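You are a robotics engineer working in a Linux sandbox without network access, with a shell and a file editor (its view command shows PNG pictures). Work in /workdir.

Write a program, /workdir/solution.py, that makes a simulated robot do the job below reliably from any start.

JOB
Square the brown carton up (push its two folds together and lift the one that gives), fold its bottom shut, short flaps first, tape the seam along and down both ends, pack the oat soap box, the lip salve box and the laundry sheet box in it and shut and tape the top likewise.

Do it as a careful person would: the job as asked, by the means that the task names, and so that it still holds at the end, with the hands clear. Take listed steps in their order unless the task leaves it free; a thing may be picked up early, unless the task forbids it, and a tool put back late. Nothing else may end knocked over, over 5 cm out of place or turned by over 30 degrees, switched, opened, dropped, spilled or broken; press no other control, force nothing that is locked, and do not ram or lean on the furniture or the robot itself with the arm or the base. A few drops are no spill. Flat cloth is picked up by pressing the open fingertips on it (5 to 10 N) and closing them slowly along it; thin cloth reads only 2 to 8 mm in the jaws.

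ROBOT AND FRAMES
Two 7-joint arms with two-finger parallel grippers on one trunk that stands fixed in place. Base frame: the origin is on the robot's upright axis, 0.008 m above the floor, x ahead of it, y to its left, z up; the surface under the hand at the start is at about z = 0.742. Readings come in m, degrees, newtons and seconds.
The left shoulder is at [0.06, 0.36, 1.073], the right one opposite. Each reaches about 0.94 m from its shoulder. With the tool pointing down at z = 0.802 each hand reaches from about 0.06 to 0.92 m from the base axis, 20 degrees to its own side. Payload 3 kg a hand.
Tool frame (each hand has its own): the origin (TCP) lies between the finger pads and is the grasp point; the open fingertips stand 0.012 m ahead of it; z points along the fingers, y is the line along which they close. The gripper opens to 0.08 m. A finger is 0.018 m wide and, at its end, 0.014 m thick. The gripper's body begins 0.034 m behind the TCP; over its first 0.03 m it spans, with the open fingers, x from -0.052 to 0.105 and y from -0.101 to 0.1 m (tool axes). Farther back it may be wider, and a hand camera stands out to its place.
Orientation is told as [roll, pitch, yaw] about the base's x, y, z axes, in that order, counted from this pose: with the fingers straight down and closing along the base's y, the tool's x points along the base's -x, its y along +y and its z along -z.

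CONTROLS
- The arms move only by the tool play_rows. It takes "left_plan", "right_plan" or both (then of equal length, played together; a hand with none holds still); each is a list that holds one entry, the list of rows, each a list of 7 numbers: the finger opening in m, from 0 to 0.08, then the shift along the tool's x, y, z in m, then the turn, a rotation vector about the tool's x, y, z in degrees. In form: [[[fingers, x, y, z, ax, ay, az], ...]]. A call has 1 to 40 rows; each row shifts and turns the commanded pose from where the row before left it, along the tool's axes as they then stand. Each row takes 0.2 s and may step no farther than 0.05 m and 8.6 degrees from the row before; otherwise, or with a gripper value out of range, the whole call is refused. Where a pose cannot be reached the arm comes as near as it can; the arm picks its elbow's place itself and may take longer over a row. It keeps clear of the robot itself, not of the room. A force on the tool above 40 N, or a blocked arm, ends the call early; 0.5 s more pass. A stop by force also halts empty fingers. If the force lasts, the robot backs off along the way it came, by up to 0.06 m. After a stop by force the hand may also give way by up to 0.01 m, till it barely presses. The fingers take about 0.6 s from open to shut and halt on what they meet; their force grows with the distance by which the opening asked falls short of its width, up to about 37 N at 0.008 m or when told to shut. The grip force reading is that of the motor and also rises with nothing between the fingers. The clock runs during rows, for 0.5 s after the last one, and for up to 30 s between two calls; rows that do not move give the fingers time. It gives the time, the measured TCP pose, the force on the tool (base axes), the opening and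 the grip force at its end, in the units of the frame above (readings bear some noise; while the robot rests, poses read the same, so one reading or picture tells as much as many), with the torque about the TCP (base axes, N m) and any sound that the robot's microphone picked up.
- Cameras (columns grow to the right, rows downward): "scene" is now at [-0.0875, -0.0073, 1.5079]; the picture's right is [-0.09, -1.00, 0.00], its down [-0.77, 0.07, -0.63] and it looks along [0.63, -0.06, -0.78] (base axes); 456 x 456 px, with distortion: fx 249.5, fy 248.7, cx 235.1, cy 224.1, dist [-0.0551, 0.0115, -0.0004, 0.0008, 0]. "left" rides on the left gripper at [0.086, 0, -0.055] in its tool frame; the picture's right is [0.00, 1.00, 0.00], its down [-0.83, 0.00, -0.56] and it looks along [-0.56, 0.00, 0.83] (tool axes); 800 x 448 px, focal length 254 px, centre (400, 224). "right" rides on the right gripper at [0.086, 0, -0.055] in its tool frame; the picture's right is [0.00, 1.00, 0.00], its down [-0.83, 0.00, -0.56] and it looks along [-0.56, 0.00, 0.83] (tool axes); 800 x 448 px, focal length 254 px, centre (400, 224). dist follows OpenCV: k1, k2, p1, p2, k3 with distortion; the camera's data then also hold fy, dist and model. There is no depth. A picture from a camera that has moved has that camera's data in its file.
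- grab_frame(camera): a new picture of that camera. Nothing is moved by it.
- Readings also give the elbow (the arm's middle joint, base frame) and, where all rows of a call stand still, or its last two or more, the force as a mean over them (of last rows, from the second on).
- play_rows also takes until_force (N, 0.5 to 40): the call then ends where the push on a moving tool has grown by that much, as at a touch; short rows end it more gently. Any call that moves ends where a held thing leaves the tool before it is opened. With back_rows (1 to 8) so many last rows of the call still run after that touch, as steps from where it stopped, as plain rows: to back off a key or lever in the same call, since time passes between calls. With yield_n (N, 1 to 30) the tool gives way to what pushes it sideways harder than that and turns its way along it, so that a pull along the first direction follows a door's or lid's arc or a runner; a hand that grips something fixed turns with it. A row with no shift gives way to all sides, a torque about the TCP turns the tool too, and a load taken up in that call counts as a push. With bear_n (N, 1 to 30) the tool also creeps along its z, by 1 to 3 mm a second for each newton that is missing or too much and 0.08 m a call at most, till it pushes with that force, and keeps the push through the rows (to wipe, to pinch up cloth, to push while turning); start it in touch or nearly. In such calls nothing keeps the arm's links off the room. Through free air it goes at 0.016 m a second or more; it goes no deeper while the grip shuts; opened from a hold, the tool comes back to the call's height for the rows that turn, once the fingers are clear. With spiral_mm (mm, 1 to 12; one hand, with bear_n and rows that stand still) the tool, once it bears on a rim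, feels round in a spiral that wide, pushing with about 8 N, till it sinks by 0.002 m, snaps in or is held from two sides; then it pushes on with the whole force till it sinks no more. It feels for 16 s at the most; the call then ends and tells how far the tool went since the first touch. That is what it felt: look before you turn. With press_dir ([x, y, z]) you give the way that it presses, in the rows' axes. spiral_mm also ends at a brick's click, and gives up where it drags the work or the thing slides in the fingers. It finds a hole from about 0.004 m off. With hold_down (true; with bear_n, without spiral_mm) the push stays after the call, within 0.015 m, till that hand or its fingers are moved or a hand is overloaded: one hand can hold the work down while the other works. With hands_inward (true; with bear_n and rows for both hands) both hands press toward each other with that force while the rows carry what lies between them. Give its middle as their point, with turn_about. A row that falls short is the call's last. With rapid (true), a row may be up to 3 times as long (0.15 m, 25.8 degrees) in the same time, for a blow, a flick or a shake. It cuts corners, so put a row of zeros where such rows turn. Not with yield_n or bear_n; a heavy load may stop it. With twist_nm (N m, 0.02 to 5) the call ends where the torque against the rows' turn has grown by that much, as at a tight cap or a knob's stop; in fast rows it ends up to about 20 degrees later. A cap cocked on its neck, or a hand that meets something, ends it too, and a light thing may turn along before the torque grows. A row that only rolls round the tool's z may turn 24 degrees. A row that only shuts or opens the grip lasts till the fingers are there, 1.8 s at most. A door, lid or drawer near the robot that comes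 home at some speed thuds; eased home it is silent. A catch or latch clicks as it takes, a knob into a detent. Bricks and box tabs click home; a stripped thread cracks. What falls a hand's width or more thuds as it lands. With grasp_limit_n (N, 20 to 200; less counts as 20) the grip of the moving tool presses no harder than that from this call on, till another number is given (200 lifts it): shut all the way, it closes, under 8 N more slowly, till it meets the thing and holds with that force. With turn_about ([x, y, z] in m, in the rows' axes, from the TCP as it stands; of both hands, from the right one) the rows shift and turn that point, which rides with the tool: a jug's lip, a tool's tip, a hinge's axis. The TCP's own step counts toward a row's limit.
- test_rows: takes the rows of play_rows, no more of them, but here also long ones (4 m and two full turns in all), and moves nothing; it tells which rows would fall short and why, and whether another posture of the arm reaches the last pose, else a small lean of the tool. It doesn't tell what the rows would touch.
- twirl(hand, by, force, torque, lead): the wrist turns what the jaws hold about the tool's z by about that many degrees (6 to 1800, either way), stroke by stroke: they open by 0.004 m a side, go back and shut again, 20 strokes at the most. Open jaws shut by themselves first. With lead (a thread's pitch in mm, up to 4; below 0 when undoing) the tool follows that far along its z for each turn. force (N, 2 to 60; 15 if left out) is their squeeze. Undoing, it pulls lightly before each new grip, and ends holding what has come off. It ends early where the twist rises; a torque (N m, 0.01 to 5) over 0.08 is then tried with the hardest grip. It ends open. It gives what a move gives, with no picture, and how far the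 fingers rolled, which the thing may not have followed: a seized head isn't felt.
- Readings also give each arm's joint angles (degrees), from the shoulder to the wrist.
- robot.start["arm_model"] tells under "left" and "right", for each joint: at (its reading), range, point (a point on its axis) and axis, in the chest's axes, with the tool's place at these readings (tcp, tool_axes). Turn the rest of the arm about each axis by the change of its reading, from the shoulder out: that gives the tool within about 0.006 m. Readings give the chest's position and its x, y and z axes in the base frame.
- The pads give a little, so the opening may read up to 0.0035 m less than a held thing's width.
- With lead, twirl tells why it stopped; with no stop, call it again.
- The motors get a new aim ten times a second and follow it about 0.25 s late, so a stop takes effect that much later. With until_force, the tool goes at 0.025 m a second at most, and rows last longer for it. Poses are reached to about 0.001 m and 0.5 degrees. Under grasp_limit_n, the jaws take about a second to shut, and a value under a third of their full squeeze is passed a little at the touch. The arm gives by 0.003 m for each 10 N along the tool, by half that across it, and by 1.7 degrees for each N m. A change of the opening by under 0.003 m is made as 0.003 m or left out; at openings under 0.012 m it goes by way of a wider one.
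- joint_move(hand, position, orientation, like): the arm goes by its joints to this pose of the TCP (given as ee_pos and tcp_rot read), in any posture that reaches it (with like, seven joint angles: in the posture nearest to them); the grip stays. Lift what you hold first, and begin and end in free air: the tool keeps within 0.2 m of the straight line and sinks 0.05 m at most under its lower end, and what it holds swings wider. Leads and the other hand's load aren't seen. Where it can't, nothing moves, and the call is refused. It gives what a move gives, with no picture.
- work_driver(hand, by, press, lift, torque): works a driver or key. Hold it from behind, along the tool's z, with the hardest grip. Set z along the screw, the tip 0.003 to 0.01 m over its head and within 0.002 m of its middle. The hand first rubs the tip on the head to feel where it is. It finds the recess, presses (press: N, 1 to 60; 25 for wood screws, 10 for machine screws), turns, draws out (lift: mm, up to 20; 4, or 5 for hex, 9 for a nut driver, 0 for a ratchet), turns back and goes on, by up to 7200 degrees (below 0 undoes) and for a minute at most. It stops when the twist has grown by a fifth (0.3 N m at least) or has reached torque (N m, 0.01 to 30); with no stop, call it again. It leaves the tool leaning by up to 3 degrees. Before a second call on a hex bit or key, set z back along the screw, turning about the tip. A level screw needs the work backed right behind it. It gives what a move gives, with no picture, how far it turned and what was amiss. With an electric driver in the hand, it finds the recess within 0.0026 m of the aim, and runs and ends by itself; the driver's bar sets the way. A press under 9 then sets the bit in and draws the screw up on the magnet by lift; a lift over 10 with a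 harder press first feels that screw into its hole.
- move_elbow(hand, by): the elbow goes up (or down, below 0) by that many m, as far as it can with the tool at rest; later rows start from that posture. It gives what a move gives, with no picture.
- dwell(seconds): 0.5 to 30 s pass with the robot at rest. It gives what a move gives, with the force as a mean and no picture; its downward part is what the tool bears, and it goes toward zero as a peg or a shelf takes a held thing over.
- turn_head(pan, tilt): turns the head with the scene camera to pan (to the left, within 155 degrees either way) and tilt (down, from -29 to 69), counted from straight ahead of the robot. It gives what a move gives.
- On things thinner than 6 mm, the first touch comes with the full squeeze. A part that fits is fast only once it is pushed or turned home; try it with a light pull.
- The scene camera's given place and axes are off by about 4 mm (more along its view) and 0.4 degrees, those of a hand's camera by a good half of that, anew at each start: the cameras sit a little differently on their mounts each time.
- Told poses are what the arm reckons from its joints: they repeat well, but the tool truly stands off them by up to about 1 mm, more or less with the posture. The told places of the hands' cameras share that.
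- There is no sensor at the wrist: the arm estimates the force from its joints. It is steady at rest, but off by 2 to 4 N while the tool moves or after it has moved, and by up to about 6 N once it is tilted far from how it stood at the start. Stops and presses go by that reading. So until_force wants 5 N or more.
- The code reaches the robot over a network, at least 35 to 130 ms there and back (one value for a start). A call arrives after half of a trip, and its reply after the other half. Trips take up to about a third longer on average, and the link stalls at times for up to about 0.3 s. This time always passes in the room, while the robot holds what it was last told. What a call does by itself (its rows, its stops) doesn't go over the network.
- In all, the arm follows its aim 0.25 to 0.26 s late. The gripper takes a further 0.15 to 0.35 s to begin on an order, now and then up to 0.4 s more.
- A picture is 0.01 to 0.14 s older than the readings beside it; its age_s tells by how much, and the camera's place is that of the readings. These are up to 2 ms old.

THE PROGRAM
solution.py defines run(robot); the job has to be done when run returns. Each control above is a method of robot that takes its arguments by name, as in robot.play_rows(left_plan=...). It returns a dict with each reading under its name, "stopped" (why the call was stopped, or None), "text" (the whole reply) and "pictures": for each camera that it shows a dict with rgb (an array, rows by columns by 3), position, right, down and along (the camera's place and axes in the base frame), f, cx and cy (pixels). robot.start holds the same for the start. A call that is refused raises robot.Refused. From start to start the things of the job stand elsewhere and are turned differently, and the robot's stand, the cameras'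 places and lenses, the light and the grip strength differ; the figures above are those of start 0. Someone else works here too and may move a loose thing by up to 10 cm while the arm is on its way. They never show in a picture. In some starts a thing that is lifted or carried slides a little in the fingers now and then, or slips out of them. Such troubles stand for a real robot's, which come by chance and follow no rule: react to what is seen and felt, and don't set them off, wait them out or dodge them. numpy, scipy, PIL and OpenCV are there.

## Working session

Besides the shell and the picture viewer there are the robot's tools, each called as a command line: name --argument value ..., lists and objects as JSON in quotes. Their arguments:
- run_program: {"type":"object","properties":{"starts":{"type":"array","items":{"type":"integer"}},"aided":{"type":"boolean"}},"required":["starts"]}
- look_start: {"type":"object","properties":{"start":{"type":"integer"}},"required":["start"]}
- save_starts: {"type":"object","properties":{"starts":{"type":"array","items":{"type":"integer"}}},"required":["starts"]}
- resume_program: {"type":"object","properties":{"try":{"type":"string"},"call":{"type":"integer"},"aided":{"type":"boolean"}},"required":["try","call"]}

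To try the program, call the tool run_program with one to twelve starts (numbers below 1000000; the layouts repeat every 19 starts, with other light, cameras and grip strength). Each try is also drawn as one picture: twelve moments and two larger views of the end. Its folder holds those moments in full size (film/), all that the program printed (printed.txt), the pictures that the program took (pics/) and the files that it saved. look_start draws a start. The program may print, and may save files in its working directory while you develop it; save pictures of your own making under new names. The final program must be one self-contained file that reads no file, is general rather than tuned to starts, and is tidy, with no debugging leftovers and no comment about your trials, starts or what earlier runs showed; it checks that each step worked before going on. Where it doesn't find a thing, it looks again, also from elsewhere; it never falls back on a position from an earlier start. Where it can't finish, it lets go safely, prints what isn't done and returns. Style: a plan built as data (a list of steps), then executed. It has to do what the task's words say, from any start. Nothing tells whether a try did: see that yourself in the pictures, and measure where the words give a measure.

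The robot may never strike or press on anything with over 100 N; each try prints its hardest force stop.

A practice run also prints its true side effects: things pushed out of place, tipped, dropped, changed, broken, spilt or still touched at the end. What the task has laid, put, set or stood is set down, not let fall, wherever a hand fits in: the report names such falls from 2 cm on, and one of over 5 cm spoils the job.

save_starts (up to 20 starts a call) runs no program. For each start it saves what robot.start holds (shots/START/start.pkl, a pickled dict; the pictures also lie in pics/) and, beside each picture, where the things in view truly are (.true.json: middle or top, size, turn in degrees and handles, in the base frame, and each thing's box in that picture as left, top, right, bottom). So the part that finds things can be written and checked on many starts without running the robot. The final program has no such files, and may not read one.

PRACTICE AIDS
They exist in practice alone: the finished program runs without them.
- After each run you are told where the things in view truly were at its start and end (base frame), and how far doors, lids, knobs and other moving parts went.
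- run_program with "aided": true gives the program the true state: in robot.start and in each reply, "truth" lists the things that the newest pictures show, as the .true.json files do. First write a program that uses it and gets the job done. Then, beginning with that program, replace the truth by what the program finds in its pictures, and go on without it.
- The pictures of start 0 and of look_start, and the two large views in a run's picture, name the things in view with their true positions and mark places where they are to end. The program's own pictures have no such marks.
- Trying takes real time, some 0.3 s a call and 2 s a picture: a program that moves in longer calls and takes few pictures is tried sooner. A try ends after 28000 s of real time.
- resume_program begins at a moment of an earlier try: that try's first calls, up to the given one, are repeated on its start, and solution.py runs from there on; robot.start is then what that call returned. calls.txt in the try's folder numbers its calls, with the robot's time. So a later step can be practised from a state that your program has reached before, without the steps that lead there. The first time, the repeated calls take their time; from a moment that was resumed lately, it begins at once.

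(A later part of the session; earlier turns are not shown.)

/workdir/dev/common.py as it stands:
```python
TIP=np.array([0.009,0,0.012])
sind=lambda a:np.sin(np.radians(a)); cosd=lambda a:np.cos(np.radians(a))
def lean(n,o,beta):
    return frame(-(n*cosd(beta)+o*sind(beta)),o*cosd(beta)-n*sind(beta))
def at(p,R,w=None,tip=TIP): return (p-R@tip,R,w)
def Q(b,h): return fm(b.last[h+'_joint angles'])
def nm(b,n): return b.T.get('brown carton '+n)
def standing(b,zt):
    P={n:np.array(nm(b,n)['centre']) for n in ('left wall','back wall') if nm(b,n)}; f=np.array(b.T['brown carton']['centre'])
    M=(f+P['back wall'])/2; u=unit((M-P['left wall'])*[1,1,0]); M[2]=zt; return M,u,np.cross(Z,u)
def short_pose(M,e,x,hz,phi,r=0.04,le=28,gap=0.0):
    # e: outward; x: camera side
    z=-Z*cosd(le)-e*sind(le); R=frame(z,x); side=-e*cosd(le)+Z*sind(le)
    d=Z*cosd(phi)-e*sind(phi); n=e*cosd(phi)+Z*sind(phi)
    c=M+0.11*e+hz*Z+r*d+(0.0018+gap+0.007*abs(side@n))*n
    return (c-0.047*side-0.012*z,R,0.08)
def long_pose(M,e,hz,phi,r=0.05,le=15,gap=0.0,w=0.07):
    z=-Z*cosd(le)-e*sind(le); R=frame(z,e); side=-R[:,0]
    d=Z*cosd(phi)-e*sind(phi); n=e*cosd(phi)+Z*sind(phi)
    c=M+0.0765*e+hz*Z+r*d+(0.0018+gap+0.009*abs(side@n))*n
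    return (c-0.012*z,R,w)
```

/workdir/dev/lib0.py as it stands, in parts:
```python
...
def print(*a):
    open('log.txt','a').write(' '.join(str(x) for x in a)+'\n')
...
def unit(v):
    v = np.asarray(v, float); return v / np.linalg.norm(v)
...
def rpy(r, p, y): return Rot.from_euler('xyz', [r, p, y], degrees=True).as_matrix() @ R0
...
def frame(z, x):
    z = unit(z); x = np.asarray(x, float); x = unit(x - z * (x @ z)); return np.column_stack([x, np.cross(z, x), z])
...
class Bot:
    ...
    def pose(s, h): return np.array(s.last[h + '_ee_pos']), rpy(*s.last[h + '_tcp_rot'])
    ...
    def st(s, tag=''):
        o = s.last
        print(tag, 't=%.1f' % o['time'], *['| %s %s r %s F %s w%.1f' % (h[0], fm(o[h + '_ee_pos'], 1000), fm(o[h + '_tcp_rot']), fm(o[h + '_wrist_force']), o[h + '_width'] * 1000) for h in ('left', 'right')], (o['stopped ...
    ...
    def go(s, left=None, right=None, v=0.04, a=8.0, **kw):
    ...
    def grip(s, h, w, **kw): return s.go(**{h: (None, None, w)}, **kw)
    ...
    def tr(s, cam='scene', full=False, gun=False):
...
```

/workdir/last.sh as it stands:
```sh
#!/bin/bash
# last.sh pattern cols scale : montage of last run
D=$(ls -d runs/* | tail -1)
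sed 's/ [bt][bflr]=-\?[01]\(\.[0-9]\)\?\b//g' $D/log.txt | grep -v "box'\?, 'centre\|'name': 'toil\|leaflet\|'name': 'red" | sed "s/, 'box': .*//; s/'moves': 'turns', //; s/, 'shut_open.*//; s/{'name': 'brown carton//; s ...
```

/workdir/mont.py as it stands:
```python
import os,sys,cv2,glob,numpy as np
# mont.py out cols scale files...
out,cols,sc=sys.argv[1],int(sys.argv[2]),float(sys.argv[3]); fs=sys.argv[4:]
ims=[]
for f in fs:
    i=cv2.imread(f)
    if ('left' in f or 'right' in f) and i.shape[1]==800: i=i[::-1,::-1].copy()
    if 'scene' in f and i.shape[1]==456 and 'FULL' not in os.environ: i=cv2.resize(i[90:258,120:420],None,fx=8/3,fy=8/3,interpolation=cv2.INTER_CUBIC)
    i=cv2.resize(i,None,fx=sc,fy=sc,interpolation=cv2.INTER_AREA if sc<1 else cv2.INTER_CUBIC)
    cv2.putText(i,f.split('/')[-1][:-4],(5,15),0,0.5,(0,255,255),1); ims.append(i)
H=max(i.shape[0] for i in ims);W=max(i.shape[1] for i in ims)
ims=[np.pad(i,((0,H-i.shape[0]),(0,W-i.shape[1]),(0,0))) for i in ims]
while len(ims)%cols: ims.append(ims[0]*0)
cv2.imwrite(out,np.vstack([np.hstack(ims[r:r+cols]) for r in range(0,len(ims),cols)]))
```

resume_program --try "018_start0" --call 50 --aided true

```text
start 0: the program ran to its end; ended at 138 s after 22 calls; force stops 0; side effects: care carton back bottom is still touched; picture: runs/019_start0/film.png
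truly, at the start (base frame, m): brown carton middle [0.635, -0.165, 0.744], turned -86.0 degrees; oat soap box middle [0.562, 0.257, 0.762], turned -156.0 degrees; brown carton inside top [0.59, -0.168, 0.821], turned -86.0 degrees; lip salve box middle [0.592, 0.178, 0.757], turned -165.0 degrees; laundry sheet box middle [0.619, 0.103, 0.761], turned -158.0 degrees; brown carton back wall middle [0.646, -0.314, 0.753], turned to 178.0 degrees (shut 90.0, open 0.0); brown carton back bottom flap middle [0.558, -0.321, 0.753], turned to 0.0 degrees (shut 90.0, open 0.0); toiletries tray middle [0.59, 0.182, 0.747], turned -160.0 degrees; brown carton back top flap middle [0.735, -0.307, 0.753], turned to 0.0 degrees (shut 90.0, open 0.0); brown carton left wall middle [0.632, -0.13, 0.751], turned to 2.0 degrees (shut 90.0, open 0.0); brown carton front bottom flap middle [0.546, -0.171, 0.744], turned to 0.0 degrees (shut 90.0, open 0.0); brown carton left bottom flap middle [0.548, -0.136, 0.751], turned to 0.0 degrees (shut 90.0, open 0.0); brown carton front top flap middle [0.724, -0.158, 0.744], turned to 0.0 degrees (shut 90.0, open 0.0); brown carton left top flap middle [0.717, -0.123, 0.751], turned to 0.0 degrees (shut 90.0, open 0.0); carton leaflet middle [1.0, -0.207, 0.875], turned -89.0 degrees; red tape gun middle [0.753, -0.576, 0.771], turned 2.0 degrees
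truly, at the end (base frame, m): brown carton middle [0.511, -0.192, 0.869], turned -47.0 degrees; oat soap box middle [0.562, 0.257, 0.762], turned -156.0 degrees; brown carton inside top [0.567, -0.14, 0.913], turned -47.0 degrees; lip salve box middle [0.592, 0.178, 0.757], turned -165.0 degrees; laundry sheet box middle [0.619, 0.103, 0.761], turned -158.0 degrees; brown carton left bottom flap middle [0.516, -0.084, 0.915], turned to 90.0 degrees (shut 90.0, open 0.0); brown carton left wall middle [0.489, -0.057, 0.869], turned to 91.4 degrees (shut 90.0, open 0.0); brown carton back bottom flap middle [0.592, -0.111, 0.919], turned to 90.3 degrees (shut 90.0, open 0.0); brown carton front bottom flap middle [0.533, -0.172, 0.943], turned to 51.6 degrees (shut 90.0, open 0.0); brown carton back wall middle [0.62, -0.085, 0.869], turned to 88.6 degrees (shut 90.0, open 0.0); brown carton left top flap middle [0.489, -0.057, 0.784], turned to 0.0 degrees (shut 90.0, open 0.0); brown carton right wall middle [0.642, -0.22, 0.869], turned to 91.4 degrees (shut 90.0, open 0.0); brown carton back top flap middle [0.621, -0.084, 0.78], turned to -0.9 degrees (shut 90.0, open 0.0); brown carton front top flap middle [0.512, -0.191, 0.78], turned to 3.0 degrees (shut 90.0, open 0.0); brown carton right top flap middle [0.642, -0.22, 0.784], turned to -0.0 degrees (shut 90.0, open 0.0); toiletries tray middle [0.59, 0.182, 0.747], turned -160.0 degrees
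truly, parts that move: brown carton back wall turns from 90 (shut) to 0 (open) degrees: 178 at the start, 87.6 to 178 on the way, 88.6 at the end; brown carton back bottom flap turns from 90 (shut) to 0 (open) degrees: 0 at the start, -0.2 to 90.3 on the way, 90.3 at the end; brown carton back top flap turns from 90 (shut) to 0 (open) degrees: 0 at the start, -0.9 to 1.1 on the way, -0.9 at the end; brown carton left wall turns from 90 (shut) to 0 (open) degrees: 2 at the start, 2 to 92.4 on the way, 91.4 at the end; brown carton front bottom flap turns from 90 (shut) to 0 (open) degrees: 0 at the start, 0 to 90.3 on the way, 51.6 at the end; brown carton left bottom flap turns from 90 (shut) to 0 (open) degrees: 0 at the start, 0 to 139.5 on the way, 90 at the end; brown carton front top flap turns from 90 (shut) to 0 (open) degrees: 0 at the start, 0 to 3 on the way, 3 at the end; brown carton left top flap turns from 90 (shut) to 0 (open) degrees: 0 at the start, 0 to 0 on the way, 0 at the end
```

```bash
cd /workdir; ./last.sh _ 4 0.5
```

```text
    bl=84.6 br=84.2 wb=92.4 wl=87.6 wr=87.6 ('bro', [0.503, -0.174, 0.869], -55.0, 90)
[ 0.568  -0.1325  0.7423] [ 0.5671 -0.8236  0.    ]
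11,41,33,64,-7,84,-107
25 t=124.8 | l 611,-78,988 r 0,-14,-145 F 7,4,4 w70.0 | r 525,-186,986 r 0,-15,35 F -7,-4,2 w70.0 
    bb=21.8 bf=23 bl=85.1 br=84.8 wb=91 wl=89 wr=89 ('bro', [0.505, -0.176, 0.869], -55.0, 90)
45 t=126.5 | l 596,-88,977 r 0,-14,-145 F 6,5,3 w70.0 | r 541,-176,976 r 0,-15,34 F -5,-6,2 w70.0 
    bb=41.8 bf=42.6 bl=86.6 br=86.5 wb=90.4 wl=89.6 wr=89.6 ('bro', [0.506, -0.177, 0.869], -55.0, 90)
65 t=128.3 | l 585,-97,960 r 0,-15,-145 F -1,2,9 w69.8 | r 551,-168,961 r 0,-15,34 F -0,-1,6 w69.8 
    bb=61.7 bf=61 bl=88.1 br=88.1 wb=90.6 wl=89.4 wr=89.4 ('bro', [0.505, -0.177, 0.869], -55.0, 90)
90 t=130.1 | l 583,-99,941 r 0,-15,-145 F -4,-1,10 w70.0 | r 553,-167,942 r 0,-16,35 F 4,3,8 w70.0 
    bb=81.3 bf=81.6 bl=89.2 br=89.2 wb=90.6 wl=89.4 wr=89.4 ('bro', [0.505, -0.177, 0.869], -55.0, 90)
96 t=131.2 | l 583,-99,936 r 0,-15,-145 F -2,-2,8 w69.8 | r 553,-167,937 r 0,-16,35 F 2,3,7 w70.0 
    bb=88.2 bf=88.2 bl=89.6 br=89.6 wb=90.6 wl=89.4 wr=89.4 ('bro', [0.505, -0.177, 0.869], -55.0, 90)
 t=134.2 | l 550,-56,936 r 0,-15,-146 F 6,-5,7 w19.2 | r 586,-209,935 r 0,-15,35 F -5,6,5 w19.9 
    bb=88.7 bf=90 bl=89.7 br=89.7 wb=87.6 wl=92.4 wr=92.4 ('bro', [0.514, -0.184, 0.869], -51.0, 90)
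 t=136.7 | l 526,-70,933 r 0,0,-145 F 5,4,10 w20.2 | r 586,-211,935 r -0,-15,35 F -5,0,4 w20.1 
    bb=90.3 bf=90.3 bl=90 br=90 tf=2.1 wb=88.5 wl=91.5 wr=91.5 ('bro', [0.512, -0.191, 0.869], -47.0, 90)
 t=138.2 | l 526,-71,933 r 0,0,-145 F 3,3,10 w20.2 | r 544,-240,1012 r 0,-15,35 F -0,1,-2 w20.2 
    bb=90.3 bf=51.6 bl=90 br=90 tf=3 wb=88.6 wl=91.4 wr=91.4 ('bro', [0.511, -0.192, 0.869], -47.0, 90)
       ', 'centre': [0.511, -0.192, 0.869], 'size': [0.22, 0.101, 0.004], 'yaw': -47.0, 'tilt': 90, 'foot_top_z': [0.818, 0.919]}
        inside', 'top': [0.567, -0.14, 0.913], 'size': [0.208, 0.138], 'yaw': -47.0}
        left bottom flap', 'centre': [0.516, -0.084, 0.915], 'axis': [0.71, 0.7, 0.0], 'pivot': [0.489, -0.057, 0.915], 'now': 90.0
        left wall', 'centre': [0.489, -0.057, 0.869], 'axis': [0.0, 0.0, 1.0], 'pivot': [0.544, -0.005, 0.869], 'now': 91.4
        back bottom flap', 'centre': [0.592, -0.111, 0.919], 'axis': [0.68, -0.73, 0.0], 'pivot': [0.62, -0.085, 0.919], 'now': 90.3
        front bottom flap', 'centre': [0.533, -0.172, 0.943], 'axis': [-0.68, 0.73, 0.0], 'pivot': [0.511, -0.192, 0.919], 'now': 51.6
        back wall', 'centre': [0.62, -0.085, 0.869], 'axis': [0.0, 0.0, 1.0], 'pivot': [0.694, -0.166, 0.869], 'now': 88.6
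        right bottom flap', 'centre': [0.615, -0.193, 0.916], 'axis': [-0.71, -0.7, 0.0], 'pivot': [0.642, -0.22, 0.916], 'now': 90.0
        left top flap', 'centre': [0.489, -0.057, 0.784], 'axis': [-0.71, -0.7, 0.0], 'pivot': [0.489, -0.057, 0.822], 'now': 0.0
        right wall', 'centre': [0.642, -0.22, 0.869], 'axis': [0.0, 0.0, 1.0], 'pivot': [0.587, -0.271, 0.869], 'now': 91.4
        back top flap', 'centre': [0.621, -0.084, 0.78], 'axis': [-0.68, 0.73, 0.0], 'pivot': [0.62, -0.085, 0.818], 'now': -0.9
        front top flap', 'centre': [0.512, -0.191, 0.78], 'axis': [0.68, -0.73, 0.0], 'pivot': [0.511, -0.192, 0.818], 'now': 3.0
        right top flap', 'centre': [0.642, -0.22, 0.784], 'axis': [0.71, 0.7, 0.0], 'pivot': [0.642, -0.22, 0.822], 'now': -0.0
```

View /workdir/m.png

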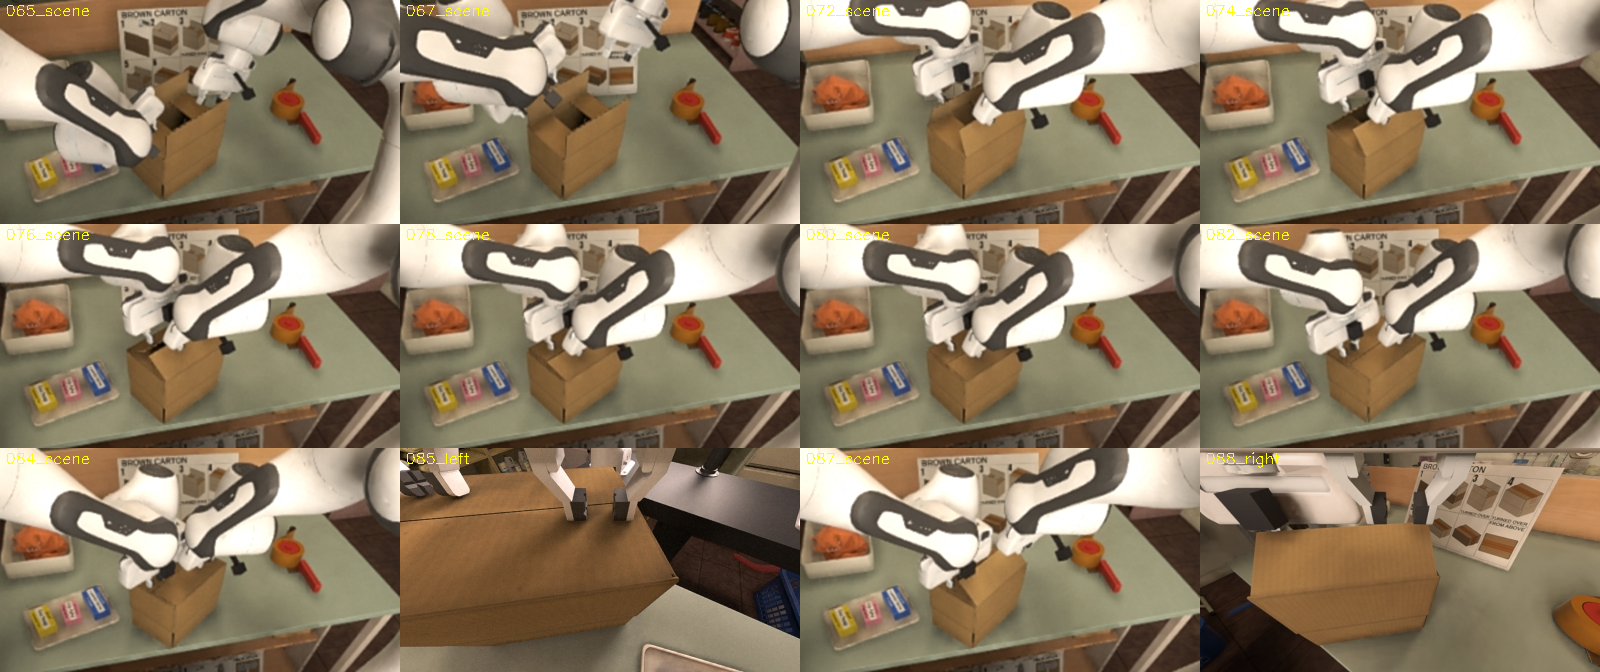

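```bash
cd /workdir && cat >> dev/common.py <<'E'
ROL=np.array([-0.182,-0.035,0])
def gun_pose(c,u,gam):
    R=frame(np.cross(Z,u),-u*cosd(gam)+Z*sind(gam)); return (c-R@ROL,R,0.0)
def hold_pose(M,u,du,z,le=50,w=0.07):
    R=frame(-Z*cosd(le)+u*sind(le),u); return at(M+du*u+z*Z,R,w,TIP*[-1,1,1])
E
cat > dev/e11.py <<'E'
def run(robot):
    b = Bot(robot); zt=0.7423
    b.go(left=(b.cmd['left'][0]+0.1*Z,),right=([0.6,-0.5,1.05],rpy(0,0,0),0.06)); b.tr('scene')
    M,u,v=standing(b,zt); print(M,u); hz=0.179
    g=np.array([0.66,-0.597,0.771])+0.056*np.array([cosd(2),sind(2),0]); R=rpy(0,0,2)
    b.go(left=hold_pose(M,u,-0.07,0.26),right=(g+0.08*Z,R)); b.go(left=hold_pose(M,u,-0.07,hz-0.008,w=0.06),right=(g,R),v=0.008); b.st(); print(Q(b,'left')); b.grip('right',0)
    b.tr('scene left')
    P=lambda a,z,gam:gun_pose(M+a*u+z*Z,u,gam)
    b.go(right=[(g+0.3*Z,R),P(0.2,0.2,135),P(0.14,hz-0.06,135)]); b.st(); print(Q(b,'right')); b.tr('scene right',gun=True)
    b.go(right=P(0.11,hz-0.06,135),v=0.002,until_force=6); b.st(); b.tr('right',gun=True)
    a=(b.pose('right')[0]+b.pose('right')[1]@ROL-M)@u; print(a)
    b.go(right=P(a-0.003,hz,135),v=0.005); b.st(); b.tr('right')
    r=a-0.003-0.112
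    b.go(right=[P(0.112+r*cosd(t),hz+r*sind(t),135-t*75/90) for t in range(0,91,10)],v=0.02,a=5); b.st(); b.tr('right left'); print(Q(b,'right'))
    b.go(right=P(0.03,hz+0.004,60),v=0.005); b.st(); b.tr('scene right left',full=True)
E
cat dev/lib0.py dev/common.py dev/e11.py > solution.py; tail -1 runs/019_start0/calls.txt
```

```text
72 138.3 s grab_frame
```

resume_program --try "019_start0" --call 72 --aided true

```text
start 0: the program ran to its end; ended at 182 s after 22 calls; force stops 0; side effects: care carton back bottom is still touched; care carton front bottom is still touched; tape gun is still touched; picture: runs/020_start0/film.png
truly, at the start (base frame, m): brown carton middle [0.635, -0.165, 0.744], turned -86.0 degrees; oat soap box middle [0.562, 0.257, 0.762], turned -156.0 degrees; brown carton inside top [0.59, -0.168, 0.821], turned -86.0 degrees; lip salve box middle [0.592, 0.178, 0.757], turned -165.0 degrees; laundry sheet box middle [0.619, 0.103, 0.761], turned -158.0 degrees; brown carton back wall middle [0.646, -0.314, 0.753], turned to 178.0 degrees (shut 90.0, open 0.0); brown carton back bottom flap middle [0.558, -0.321, 0.753], turned to 0.0 degrees (shut 90.0, open 0.0); toiletries tray middle [0.59, 0.182, 0.747], turned -160.0 degrees; brown carton back top flap middle [0.735, -0.307, 0.753], turned to 0.0 degrees (shut 90.0, open 0.0); brown carton left wall middle [0.632, -0.13, 0.751], turned to 2.0 degrees (shut 90.0, open 0.0); brown carton front bottom flap middle [0.546, -0.171, 0.744], turned to 0.0 degrees (shut 90.0, open 0.0); brown carton left bottom flap middle [0.548, -0.136, 0.751], turned to 0.0 degrees (shut 90.0, open 0.0); brown carton front top flap middle [0.724, -0.158, 0.744], turned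 to 0.0 degrees (shut 90.0, open 0.0); brown carton left top flap middle [0.717, -0.123, 0.751], turned to 0.0 degrees (shut 90.0, open 0.0); carton leaflet middle [1.0, -0.207, 0.875], turned -89.0 degrees; red tape gun middle [0.753, -0.576, 0.771], turned 2.0 degrees
truly, at the end (base frame, m): brown carton middle [0.505, -0.196, 0.869], turned -43.0 degrees; oat soap box middle [0.562, 0.257, 0.762], turned -156.0 degrees; brown carton inside top [0.558, -0.14, 0.913], turned -43.0 degrees; lip salve box middle [0.592, 0.178, 0.757], turned -165.0 degrees; laundry sheet box middle [0.619, 0.103, 0.761], turned -158.0 degrees; brown carton left bottom flap middle [0.504, -0.09, 0.916], turned to 89.6 degrees (shut 90.0, open 0.0); red tape gun middle [0.559, -0.147, 1.082], turned -44.0 degrees; brown carton left wall middle [0.476, -0.063, 0.869], turned to 89.7 degrees (shut 90.0, open 0.0); brown carton front bottom flap middle [0.531, -0.168, 0.92], turned to 88.8 degrees (shut 90.0, open 0.0); brown carton back bottom flap middle [0.584, -0.112, 0.92], turned to 88.9 degrees (shut 90.0, open 0.0); brown carton back wall middle [0.611, -0.084, 0.869], turned to 90.3 degrees (shut 90.0, open 0.0); brown carton left top flap middle [0.476, -0.063, 0.784], turned to 0.0 degrees (shut 90.0, open 0.0); brown carton front top flap middle [0.506, -0.195, 0.78], turned to 1.1 degrees (shut 90.0, open 0.0); brown carton right top flap middle [0.64, -0.216, 0.784], turned to -0.0 degrees (shut 90.0, open 0.0); toiletries tray middle [0.59, 0.182, 0.747], turned -160.0 degrees
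truly, parts that move: brown carton back wall turns from 90 (shut) to 0 (open) degrees: 178 at the start, 87.6 to 178 on the way, 90.3 at the end; brown carton back bottom flap turns from 90 (shut) to 0 (open) degrees: 0 at the start, -0.2 to 90.3 on the way, 88.9 at the end; brown carton back top flap turns from 90 (shut) to 0 (open) degrees: 0 at the start, -0.9 to 1.1 on the way, -0.9 at the end; brown carton left wall turns from 90 (shut) to 0 (open) degrees: 2 at the start, 2 to 92.4 on the way, 89.7 at the end; brown carton front bottom flap turns from 90 (shut) to 0 (open) degrees: 0 at the start, 0 to 90.3 on the way, 88.8 at the end; brown carton left bottom flap turns from 90 (shut) to 0 (open) degrees: 0 at the start, 0 to 90.1 on the way, 89.6 at the end; brown carton front top flap turns from 90 (shut) to 0 (open) degrees: 0 at the start, 0 to 3 on the way, 1.1 at the end; brown carton left top flap turns from 90 (shut) to 0 (open) degrees: 0 at the start, 0 to 0 on the way, 0 at the end
```

```bash
cd /workdir; ./last.sh _ 3 0.7
```

```text
    bb=51.8 bf=51.4 bl=87.3 br=87.4 tf=2 wb=90.5 wl=89.5 wr=89.5 ('bro', [0.504, -0.197, 0.869], -43.0, 90)
[ 0.557  -0.1415  0.7423] [ 0.727  -0.6866  0.    ]
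 t=148.0 | l 504,-90,935 r -0,51,136 F 2,1,30 w60.3 | r 716,-594,769 r 0,0,2 F 0,1,-1 w60.2 
5,26,37,117,-144,11,-50
    bb=90.3 bf=90.3 bl=90.1 br=90 wb=90.4 wl=89.6 wr=89.6 ('bro', [0.505, -0.196, 0.869], -43.0, 90)
TEXT ['right hand out of reach, approached as far as the arm can: row 30 (row 30: joint 6 at its end (1 is at the shoulder); short by 0.003 m and 2.0 degrees)']
SHORT right
 t=158.2 | l 504,-90,935 r -0,51,136 F -1,1,28 w60.3 | r 808,-396,1046 r -89,38,130 F -4,1,-6 w22.0 
-53,86,76,63,-153,-32,-58
    bb=90.3 bf=90.3 bl=90.1 br=90 wb=90.4 wl=89.6 wr=89.6 ('bro', [0.505, -0.196, 0.869], -43.0, 90) ('red', [0.793, -0.384, 1.009], 130.0, 89)
STOP stopped in row 16 (right hand): the force on the tool changed by as much as was asked; the commanded pose now 
 t=170.8 | l 504,-90,938 r -0,51,136 F 2,2,9 w60.4 | r 757,-334,977 r -90,44,136 F -2,-1,-4 w22.0 stopped in row 16 (right hand)
    bb=86.7 bf=86.7 bl=89.5 br=89.5 wb=90.5 wl=89.5 wr=89.5 ('bro', [0.505, -0.196, 0.869], -43.0, 90) ('red', [0.744, -0.326, 0.938], 136.0, 90)
0.12289445216714869
 t=173.4 | l 504,-90,938 r -0,51,136 F 2,2,7 w60.4 | r 756,-329,1026 r -90,44,136 F -4,-1,-6 w22.0 
    bb=87.3 bf=87.2 bl=89.5 br=89.5 wb=90.6 wl=89.4 ('bro', [0.505, -0.196, 0.869], -43.0, 90)
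 t=177.9 | l 504,-90,937 r 0,51,136 F 2,1,6 w60.4 | r 595,-177,1107 r 90,60,-43 F -2,-2,-2 w22.0 
    bb=88.2 bf=87.9 bl=89.6 br=89.6 wb=90.3 wl=89.7 ('bro', [0.505, -0.196, 0.869], -43.0, 90)
-75,92,91,129,-162,7,-139
TEXT ['heard: rip, rip, rip']
 t=182.1 | l 504,-90,936 r -0,51,136 F 2,1,5 w60.3 | r 536,-120,1106 r 90,59,-43 F -2,0,4 w21.9 
    bb=88.9 bf=88.8 bl=89.6 br=89.6 wb=90.3 wl=89.7 ('bro', [0.505, -0.196, 0.869], -43.0, 90)
       ', 'centre': [0.505, -0.196, 0.869], 'size': [0.22, 0.101, 0.004], 'yaw': -43.0, 'tilt': 90, 'foot_top_z': [0.818, 0.919]}
        inside', 'top': [0.558, -0.14, 0.913], 'size': [0.208, 0.138], 'yaw': -43.0}
        left bottom flap', 'centre': [0.504, -0.09, 0.916], 'axis': [0.69, 0.73, 0.0], 'pivot': [0.476, -0.063, 0.916], 'now': 89.6
        left wall', 'centre': [0.476, -0.063, 0.869], 'axis': [0.0, 0.0, 1.0], 'pivot': [0.529, -0.01, 0.869], 'now': 89.7
        front bottom flap', 'centre': [0.531, -0.168, 0.92], 'axis': [-0.73, 0.68, 0.0], 'pivot': [0.505, -0.196, 0.919], 'now': 88.8
        back bottom flap', 'centre': [0.584, -0.112, 0.92], 'axis': [0.73, -0.68, 0.0], 'pivot': [0.611, -0.084, 0.919], 'now': 88.9
        back wall', 'centre': [0.611, -0.084, 0.869], 'axis': [0.0, 0.0, 1.0], 'pivot': [0.69, -0.161, 0.869], 'now': 90.3
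        right bottom flap', 'centre': [0.612, -0.19, 0.916], 'axis': [-0.69, -0.73, 0.0], 'pivot': [0.64, -0.216, 0.916], 'now': 89.6
        left top flap', 'centre': [0.476, -0.063, 0.784], 'axis': [-0.69, -0.73, 0.0], 'pivot': [0.476, -0.063, 0.822], 'now': 0.0
        front top flap', 'centre': [0.506, -0.195, 0.78], 'axis': [0.73, -0.68, 0.0], 'pivot': [0.505, -0.196, 0.818], 'now': 1.1
        right top flap', 'centre': [0.64, -0.216, 0.784], 'axis': [0.69, 0.73, 0.0], 'pivot': [0.64, -0.216, 0.822], 'now': -0.0
```

View /workdir/m.png

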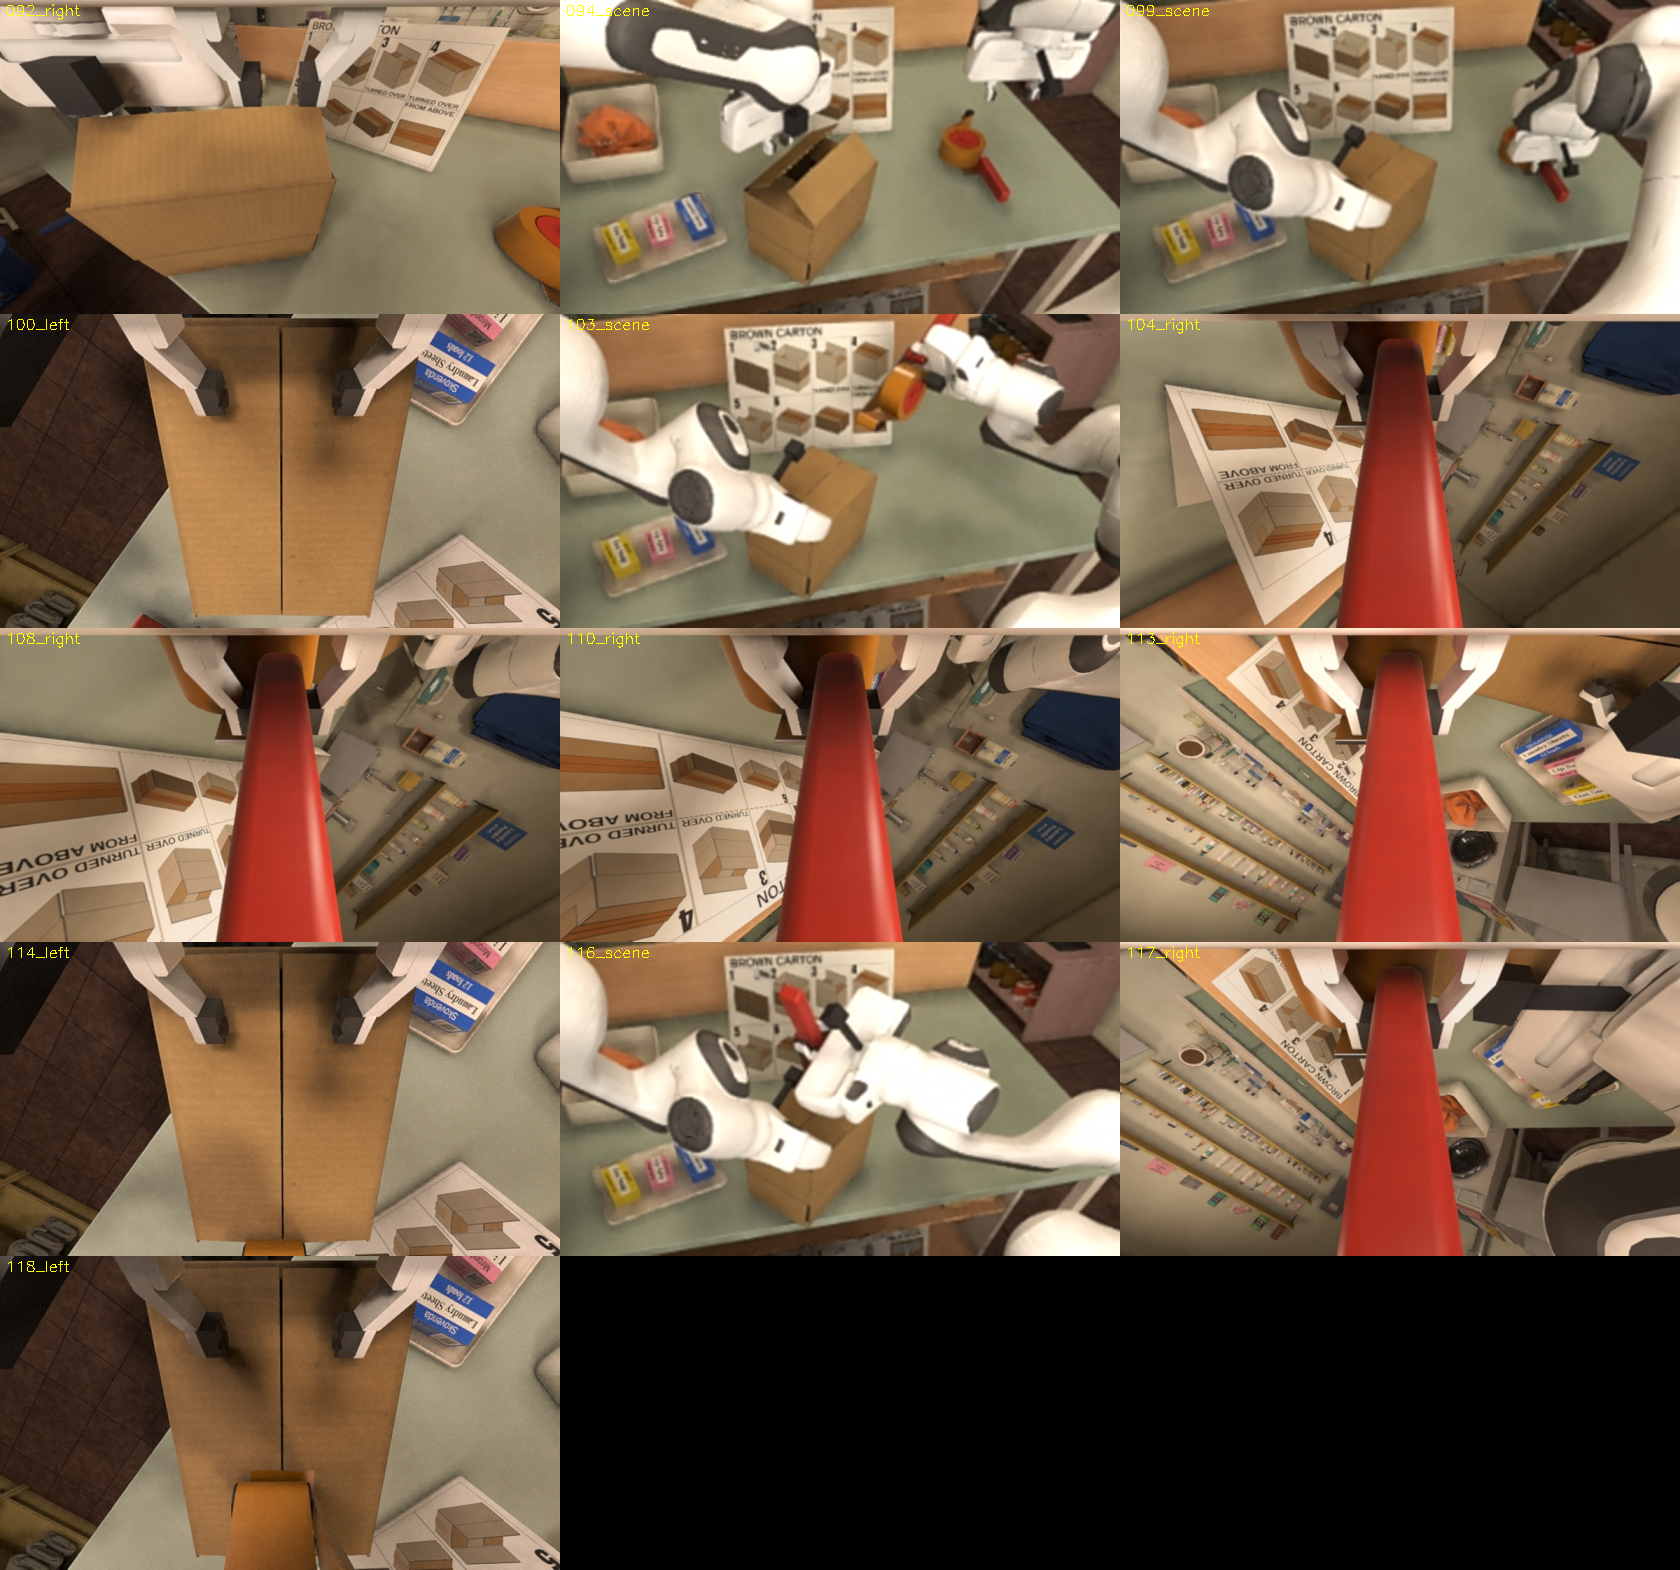

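```bash
cd /workdir && sed -i 's/ROL=np.array(\[-0.182,-0.035,0\])/ROL=np.array([-0.179,-0.033,0])/' dev/common.py
cat > dev/e12.py <<'E'
def run(robot):
    b = Bot(robot); zt=0.7423
    M=np.array([0.558,-0.140,zt]); u=unit([0.73,-0.683,0]); v=np.cross(Z,u); hz=0.1785
    P=lambda a,z,gam:gun_pose(M+a*u+z*Z,u,gam)
    b.go(right=[P(0.03,hz+0.06,60),P(0.18,hz+0.06,110)],v=0.02); b.st('lift'); b.tr('left scene')
    b.go(left=hold_pose(M,u,-0.07,0.22,w=0.06),v=0.01); b.st('free'); b.tr('left')
    b.go(left=hold_pose(M,u,-0.07,hz-0.005,w=0.06),right=P(0.14,hz-0.06,135),v=0.01); b.st('air')
    b.go(right=P(0.118,hz-0.06,135),v=0.004); b.st('touch'); b.tr()
    for z in (0.045,0.03,0.015,0.0): b.go(right=P(0.118,hz-z,135),v=0.005); b.st(z)
    b.tr()
    for z in (0.03,0.06): b.go(right=P(0.118,hz-z,135),v=0.005); b.st(z)
    b.go(right=[P(0.15,hz-0.06,135),P(0.2,hz+0.02,110)],v=0.02); b.tr('left')
    b.go(right=[([0.65,-0.55,1.05],rpy(0,0,0))]); 
    b.go(left=[hold_pose(M,u,-0.07,0.3,w=0.06)]); b.tr('left')
    b.go(right=[([0.68,-0.36,1.0],rpy(0,0,30))]);b.tr('right')
E
cat dev/lib0.py dev/common.py dev/e12.py > solution.py; tail -1 runs/020_start0/calls.txt
```

```text
94 182.3 s grab_frame
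```

resume_program --try "020_start0" --call 94 --aided true

```text
start 0: the program ran to its end; ended at 212 s after 22 calls; force stops 0; side effects: tape gun is still touched; picture: runs/021_start0/film.png
truly, at the start (base frame, m): brown carton middle [0.635, -0.165, 0.744], turned -86.0 degrees; oat soap box middle [0.562, 0.257, 0.762], turned -156.0 degrees; brown carton inside top [0.59, -0.168, 0.821], turned -86.0 degrees; lip salve box middle [0.592, 0.178, 0.757], turned -165.0 degrees; laundry sheet box middle [0.619, 0.103, 0.761], turned -158.0 degrees; brown carton back wall middle [0.646, -0.314, 0.753], turned to 178.0 degrees (shut 90.0, open 0.0); brown carton back bottom flap middle [0.558, -0.321, 0.753], turned to 0.0 degrees (shut 90.0, open 0.0); toiletries tray middle [0.59, 0.182, 0.747], turned -160.0 degrees; brown carton back top flap middle [0.735, -0.307, 0.753], turned to 0.0 degrees (shut 90.0, open 0.0); brown carton left wall middle [0.632, -0.13, 0.751], turned to 2.0 degrees (shut 90.0, open 0.0); brown carton front bottom flap middle [0.546, -0.171, 0.744], turned to 0.0 degrees (shut 90.0, open 0.0); brown carton left bottom flap middle [0.548, -0.136, 0.751], turned to 0.0 degrees (shut 90.0, open 0.0); brown carton front top flap middle [0.724, -0.158, 0.744], turned to 0.0 degrees (shut 90.0, open 0.0); brown carton left top flap middle [0.717, -0.123, 0.751], turned to 0.0 degrees (shut 90.0, open 0.0); carton leaflet middle [1.0, -0.207, 0.875], turned -89.0 degrees; red tape gun middle [0.753, -0.576, 0.771], turned 2.0 degrees
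truly, at the end (base frame, m): brown carton middle [0.492, -0.182, 0.869], turned -43.0 degrees; oat soap box middle [0.562, 0.257, 0.762], turned -156.0 degrees; brown carton inside top [0.544, -0.126, 0.913], turned -43.0 degrees; lip salve box middle [0.592, 0.178, 0.757], turned -165.0 degrees; laundry sheet box middle [0.619, 0.103, 0.761], turned -158.0 degrees; red tape gun middle [0.705, -0.326, 1.004], turned 30.0 degrees; brown carton left bottom flap middle [0.49, -0.076, 0.916], turned to 89.6 degrees (shut 90.0, open 0.0); brown carton front bottom flap middle [0.518, -0.154, 0.92], turned to 88.9 degrees (shut 90.0, open 0.0); brown carton back bottom flap middle [0.571, -0.098, 0.92], turned to 89.0 degrees (shut 90.0, open 0.0); brown carton right bottom flap middle [0.599, -0.176, 0.916], turned to 89.6 degrees (shut 90.0, open 0.0); brown carton left wall middle [0.462, -0.05, 0.869], turned to 89.7 degrees (shut 90.0, open 0.0); brown carton back wall middle [0.597, -0.07, 0.869], turned to 90.3 degrees (shut 90.0, open 0.0); brown carton right wall middle [0.627, -0.202, 0.869], turned to 89.7 degrees (shut 90.0, open 0.0); brown carton right top flap middle [0.627, -0.202, 0.784], turned to 0.0 degrees (shut 90.0, open 0.0); brown carton left top flap middle [0.462, -0.05, 0.784], turned to -0.0 degrees (shut 90.0, open 0.0); brown carton front top flap middle [0.493, -0.182, 0.78], turned to 0.8 degrees (shut 90.0, open 0.0)
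truly, parts that move: brown carton back wall turns from 90 (shut) to 0 (open) degrees: 178 at the start, 88.6 to 178 on the way, 90.3 at the end; brown carton back bottom flap turns from 90 (shut) to 0 (open) degrees: 0 at the start, 0 to 90.3 on the way, 89 at the end; brown carton back top flap turns from 90 (shut) to 0 (open) degrees: 0 at the start, -0.9 to 0 on the way, 0 at the end; brown carton left wall turns from 90 (shut) to 0 (open) degrees: 2 at the start, 2 to 91.4 on the way, 89.7 at the end; brown carton front bottom flap turns from 90 (shut) to 0 (open) degrees: 0 at the start, 0 to 90.3 on the way, 88.9 at the end; brown carton left bottom flap turns from 90 (shut) to 0 (open) degrees: 0 at the start, 0 to 90.1 on the way, 89.6 at the end; brown carton front top flap turns from 90 (shut) to 0 (open) degrees: 0 at the start, 0 to 3 on the way, 0.8 at the end; brown carton left top flap turns from 90 (shut) to 0 (open) degrees: 0 at the start, 0 to 0 on the way, -0 at the end
```

```bash
cd /workdir; ./last.sh _ 3 0.7
```

```text
TEXT ['heard: snap']
lift t=187.4 | l 504,-90,936 r 0,51,136 F 1,0,5 w60.3 | r 756,-327,1129 r -89,69,137 F -4,2,-6 w22.0 
    bb=88.9 bf=88.8 bl=89.6 wb=90.3 wl=89.7 wr=89.7 ('bro', [0.505, -0.196, 0.869], -43.0, 90)
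free t=189.2 | l 505,-91,975 r -0,50,137 F 3,-0,-0 w60.3 | r 756,-327,1129 r -90,69,137 F -4,1,-4 w22.0 
    bb=88.9 bf=88.8 bl=89.6 wb=90.3 wl=89.7 wr=89.7 ('bro', [0.505, -0.196, 0.869], -43.0, 90)
air t=193.4 | l 505,-91,936 r -0,51,137 F 1,2,18 w60.4 | r 766,-336,956 r -90,44,137 F -4,1,-5 w22.0 
touch t=195.2 | l 505,-92,936 r -0,51,137 F 1,0,18 w60.4 | r 751,-325,955 r -90,45,136 F 2,-3,-5 w22.0 
    bb=89 bf=88.9 bl=89.6 wb=90.3 wl=89.7 wr=89.7 ('bro', [0.499, -0.19, 0.869], -43.0, 90)
0.045 t=196.5 | l 505,-91,936 r -0,51,137 F 1,0,18 w60.4 | r 751,-324,970 r -90,45,136 F -1,-3,-8 w22.0 
TEXT ['heard: rip']
0.03 t=197.6 | l 505,-92,936 r -0,51,137 F 1,0,18 w60.4 | r 751,-324,985 r -90,45,136 F -0,-2,-7 w22.0 
TEXT ['heard: rip']
0.015 t=198.8 | l 505,-91,936 r -0,51,137 F 1,0,18 w60.4 | r 751,-325,1000 r -90,45,136 F 0,-3,-7 w22.0 
TEXT ['heard: rip']
0.0 t=200.0 | l 505,-91,936 r -0,51,137 F 1,0,18 w60.4 | r 751,-324,1014 r -90,45,136 F 1,-2,-7 w22.0 
    bb=89 bf=88.9 bl=89.6 wb=90.3 wl=89.7 wr=89.7 ('bro', [0.498, -0.189, 0.869], -43.0, 90)
TEXT ['heard: rip']
0.03 t=201.8 | l 505,-92,936 r -0,51,137 F 1,0,19 w60.4 | r 751,-324,985 r -90,45,136 F 1,-2,-2 w22.0 
TEXT ['heard: rip']
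0.06 t=203.6 | l 505,-91,936 r -0,51,137 F 1,0,18 w60.4 | r 751,-325,956 r -90,45,136 F 1,-4,-2 w22.0 
TEXT ['right hand out of reach, approached as far as the arm can: row 2 (row 2: joint 2, 5, 6 at its end (1 is at the shoulder); short by 0.007 m and 0.0 degrees)']
SHORT right
    bb=89 bf=88.9 bl=89.6 wb=90.3 wl=89.7 wr=89.7 ('bro', [0.499, -0.189, 0.869], -43.0, 90)
TEXT ['right hand out of reach, approached as far as the arm can: row 1 (row 1: joint 2, 5, 6 at its end (1 is at the shoulder); short by 0.011 m and 8.0 degrees)']
SHORT right
    bb=89 bf=88.9 bl=89.6 br=89.6 wb=90.3 wl=89.7 wr=89.7 ('bro', [0.499, -0.189, 0.869], -43.0, 90)
TEXT ['heard: snap']
    bb=89 bf=88.9 bl=89.6 br=89.6 wb=90.3 wl=89.7 wr=89.7 ('bro', [0.492, -0.182, 0.869], -43.0, 90)
```

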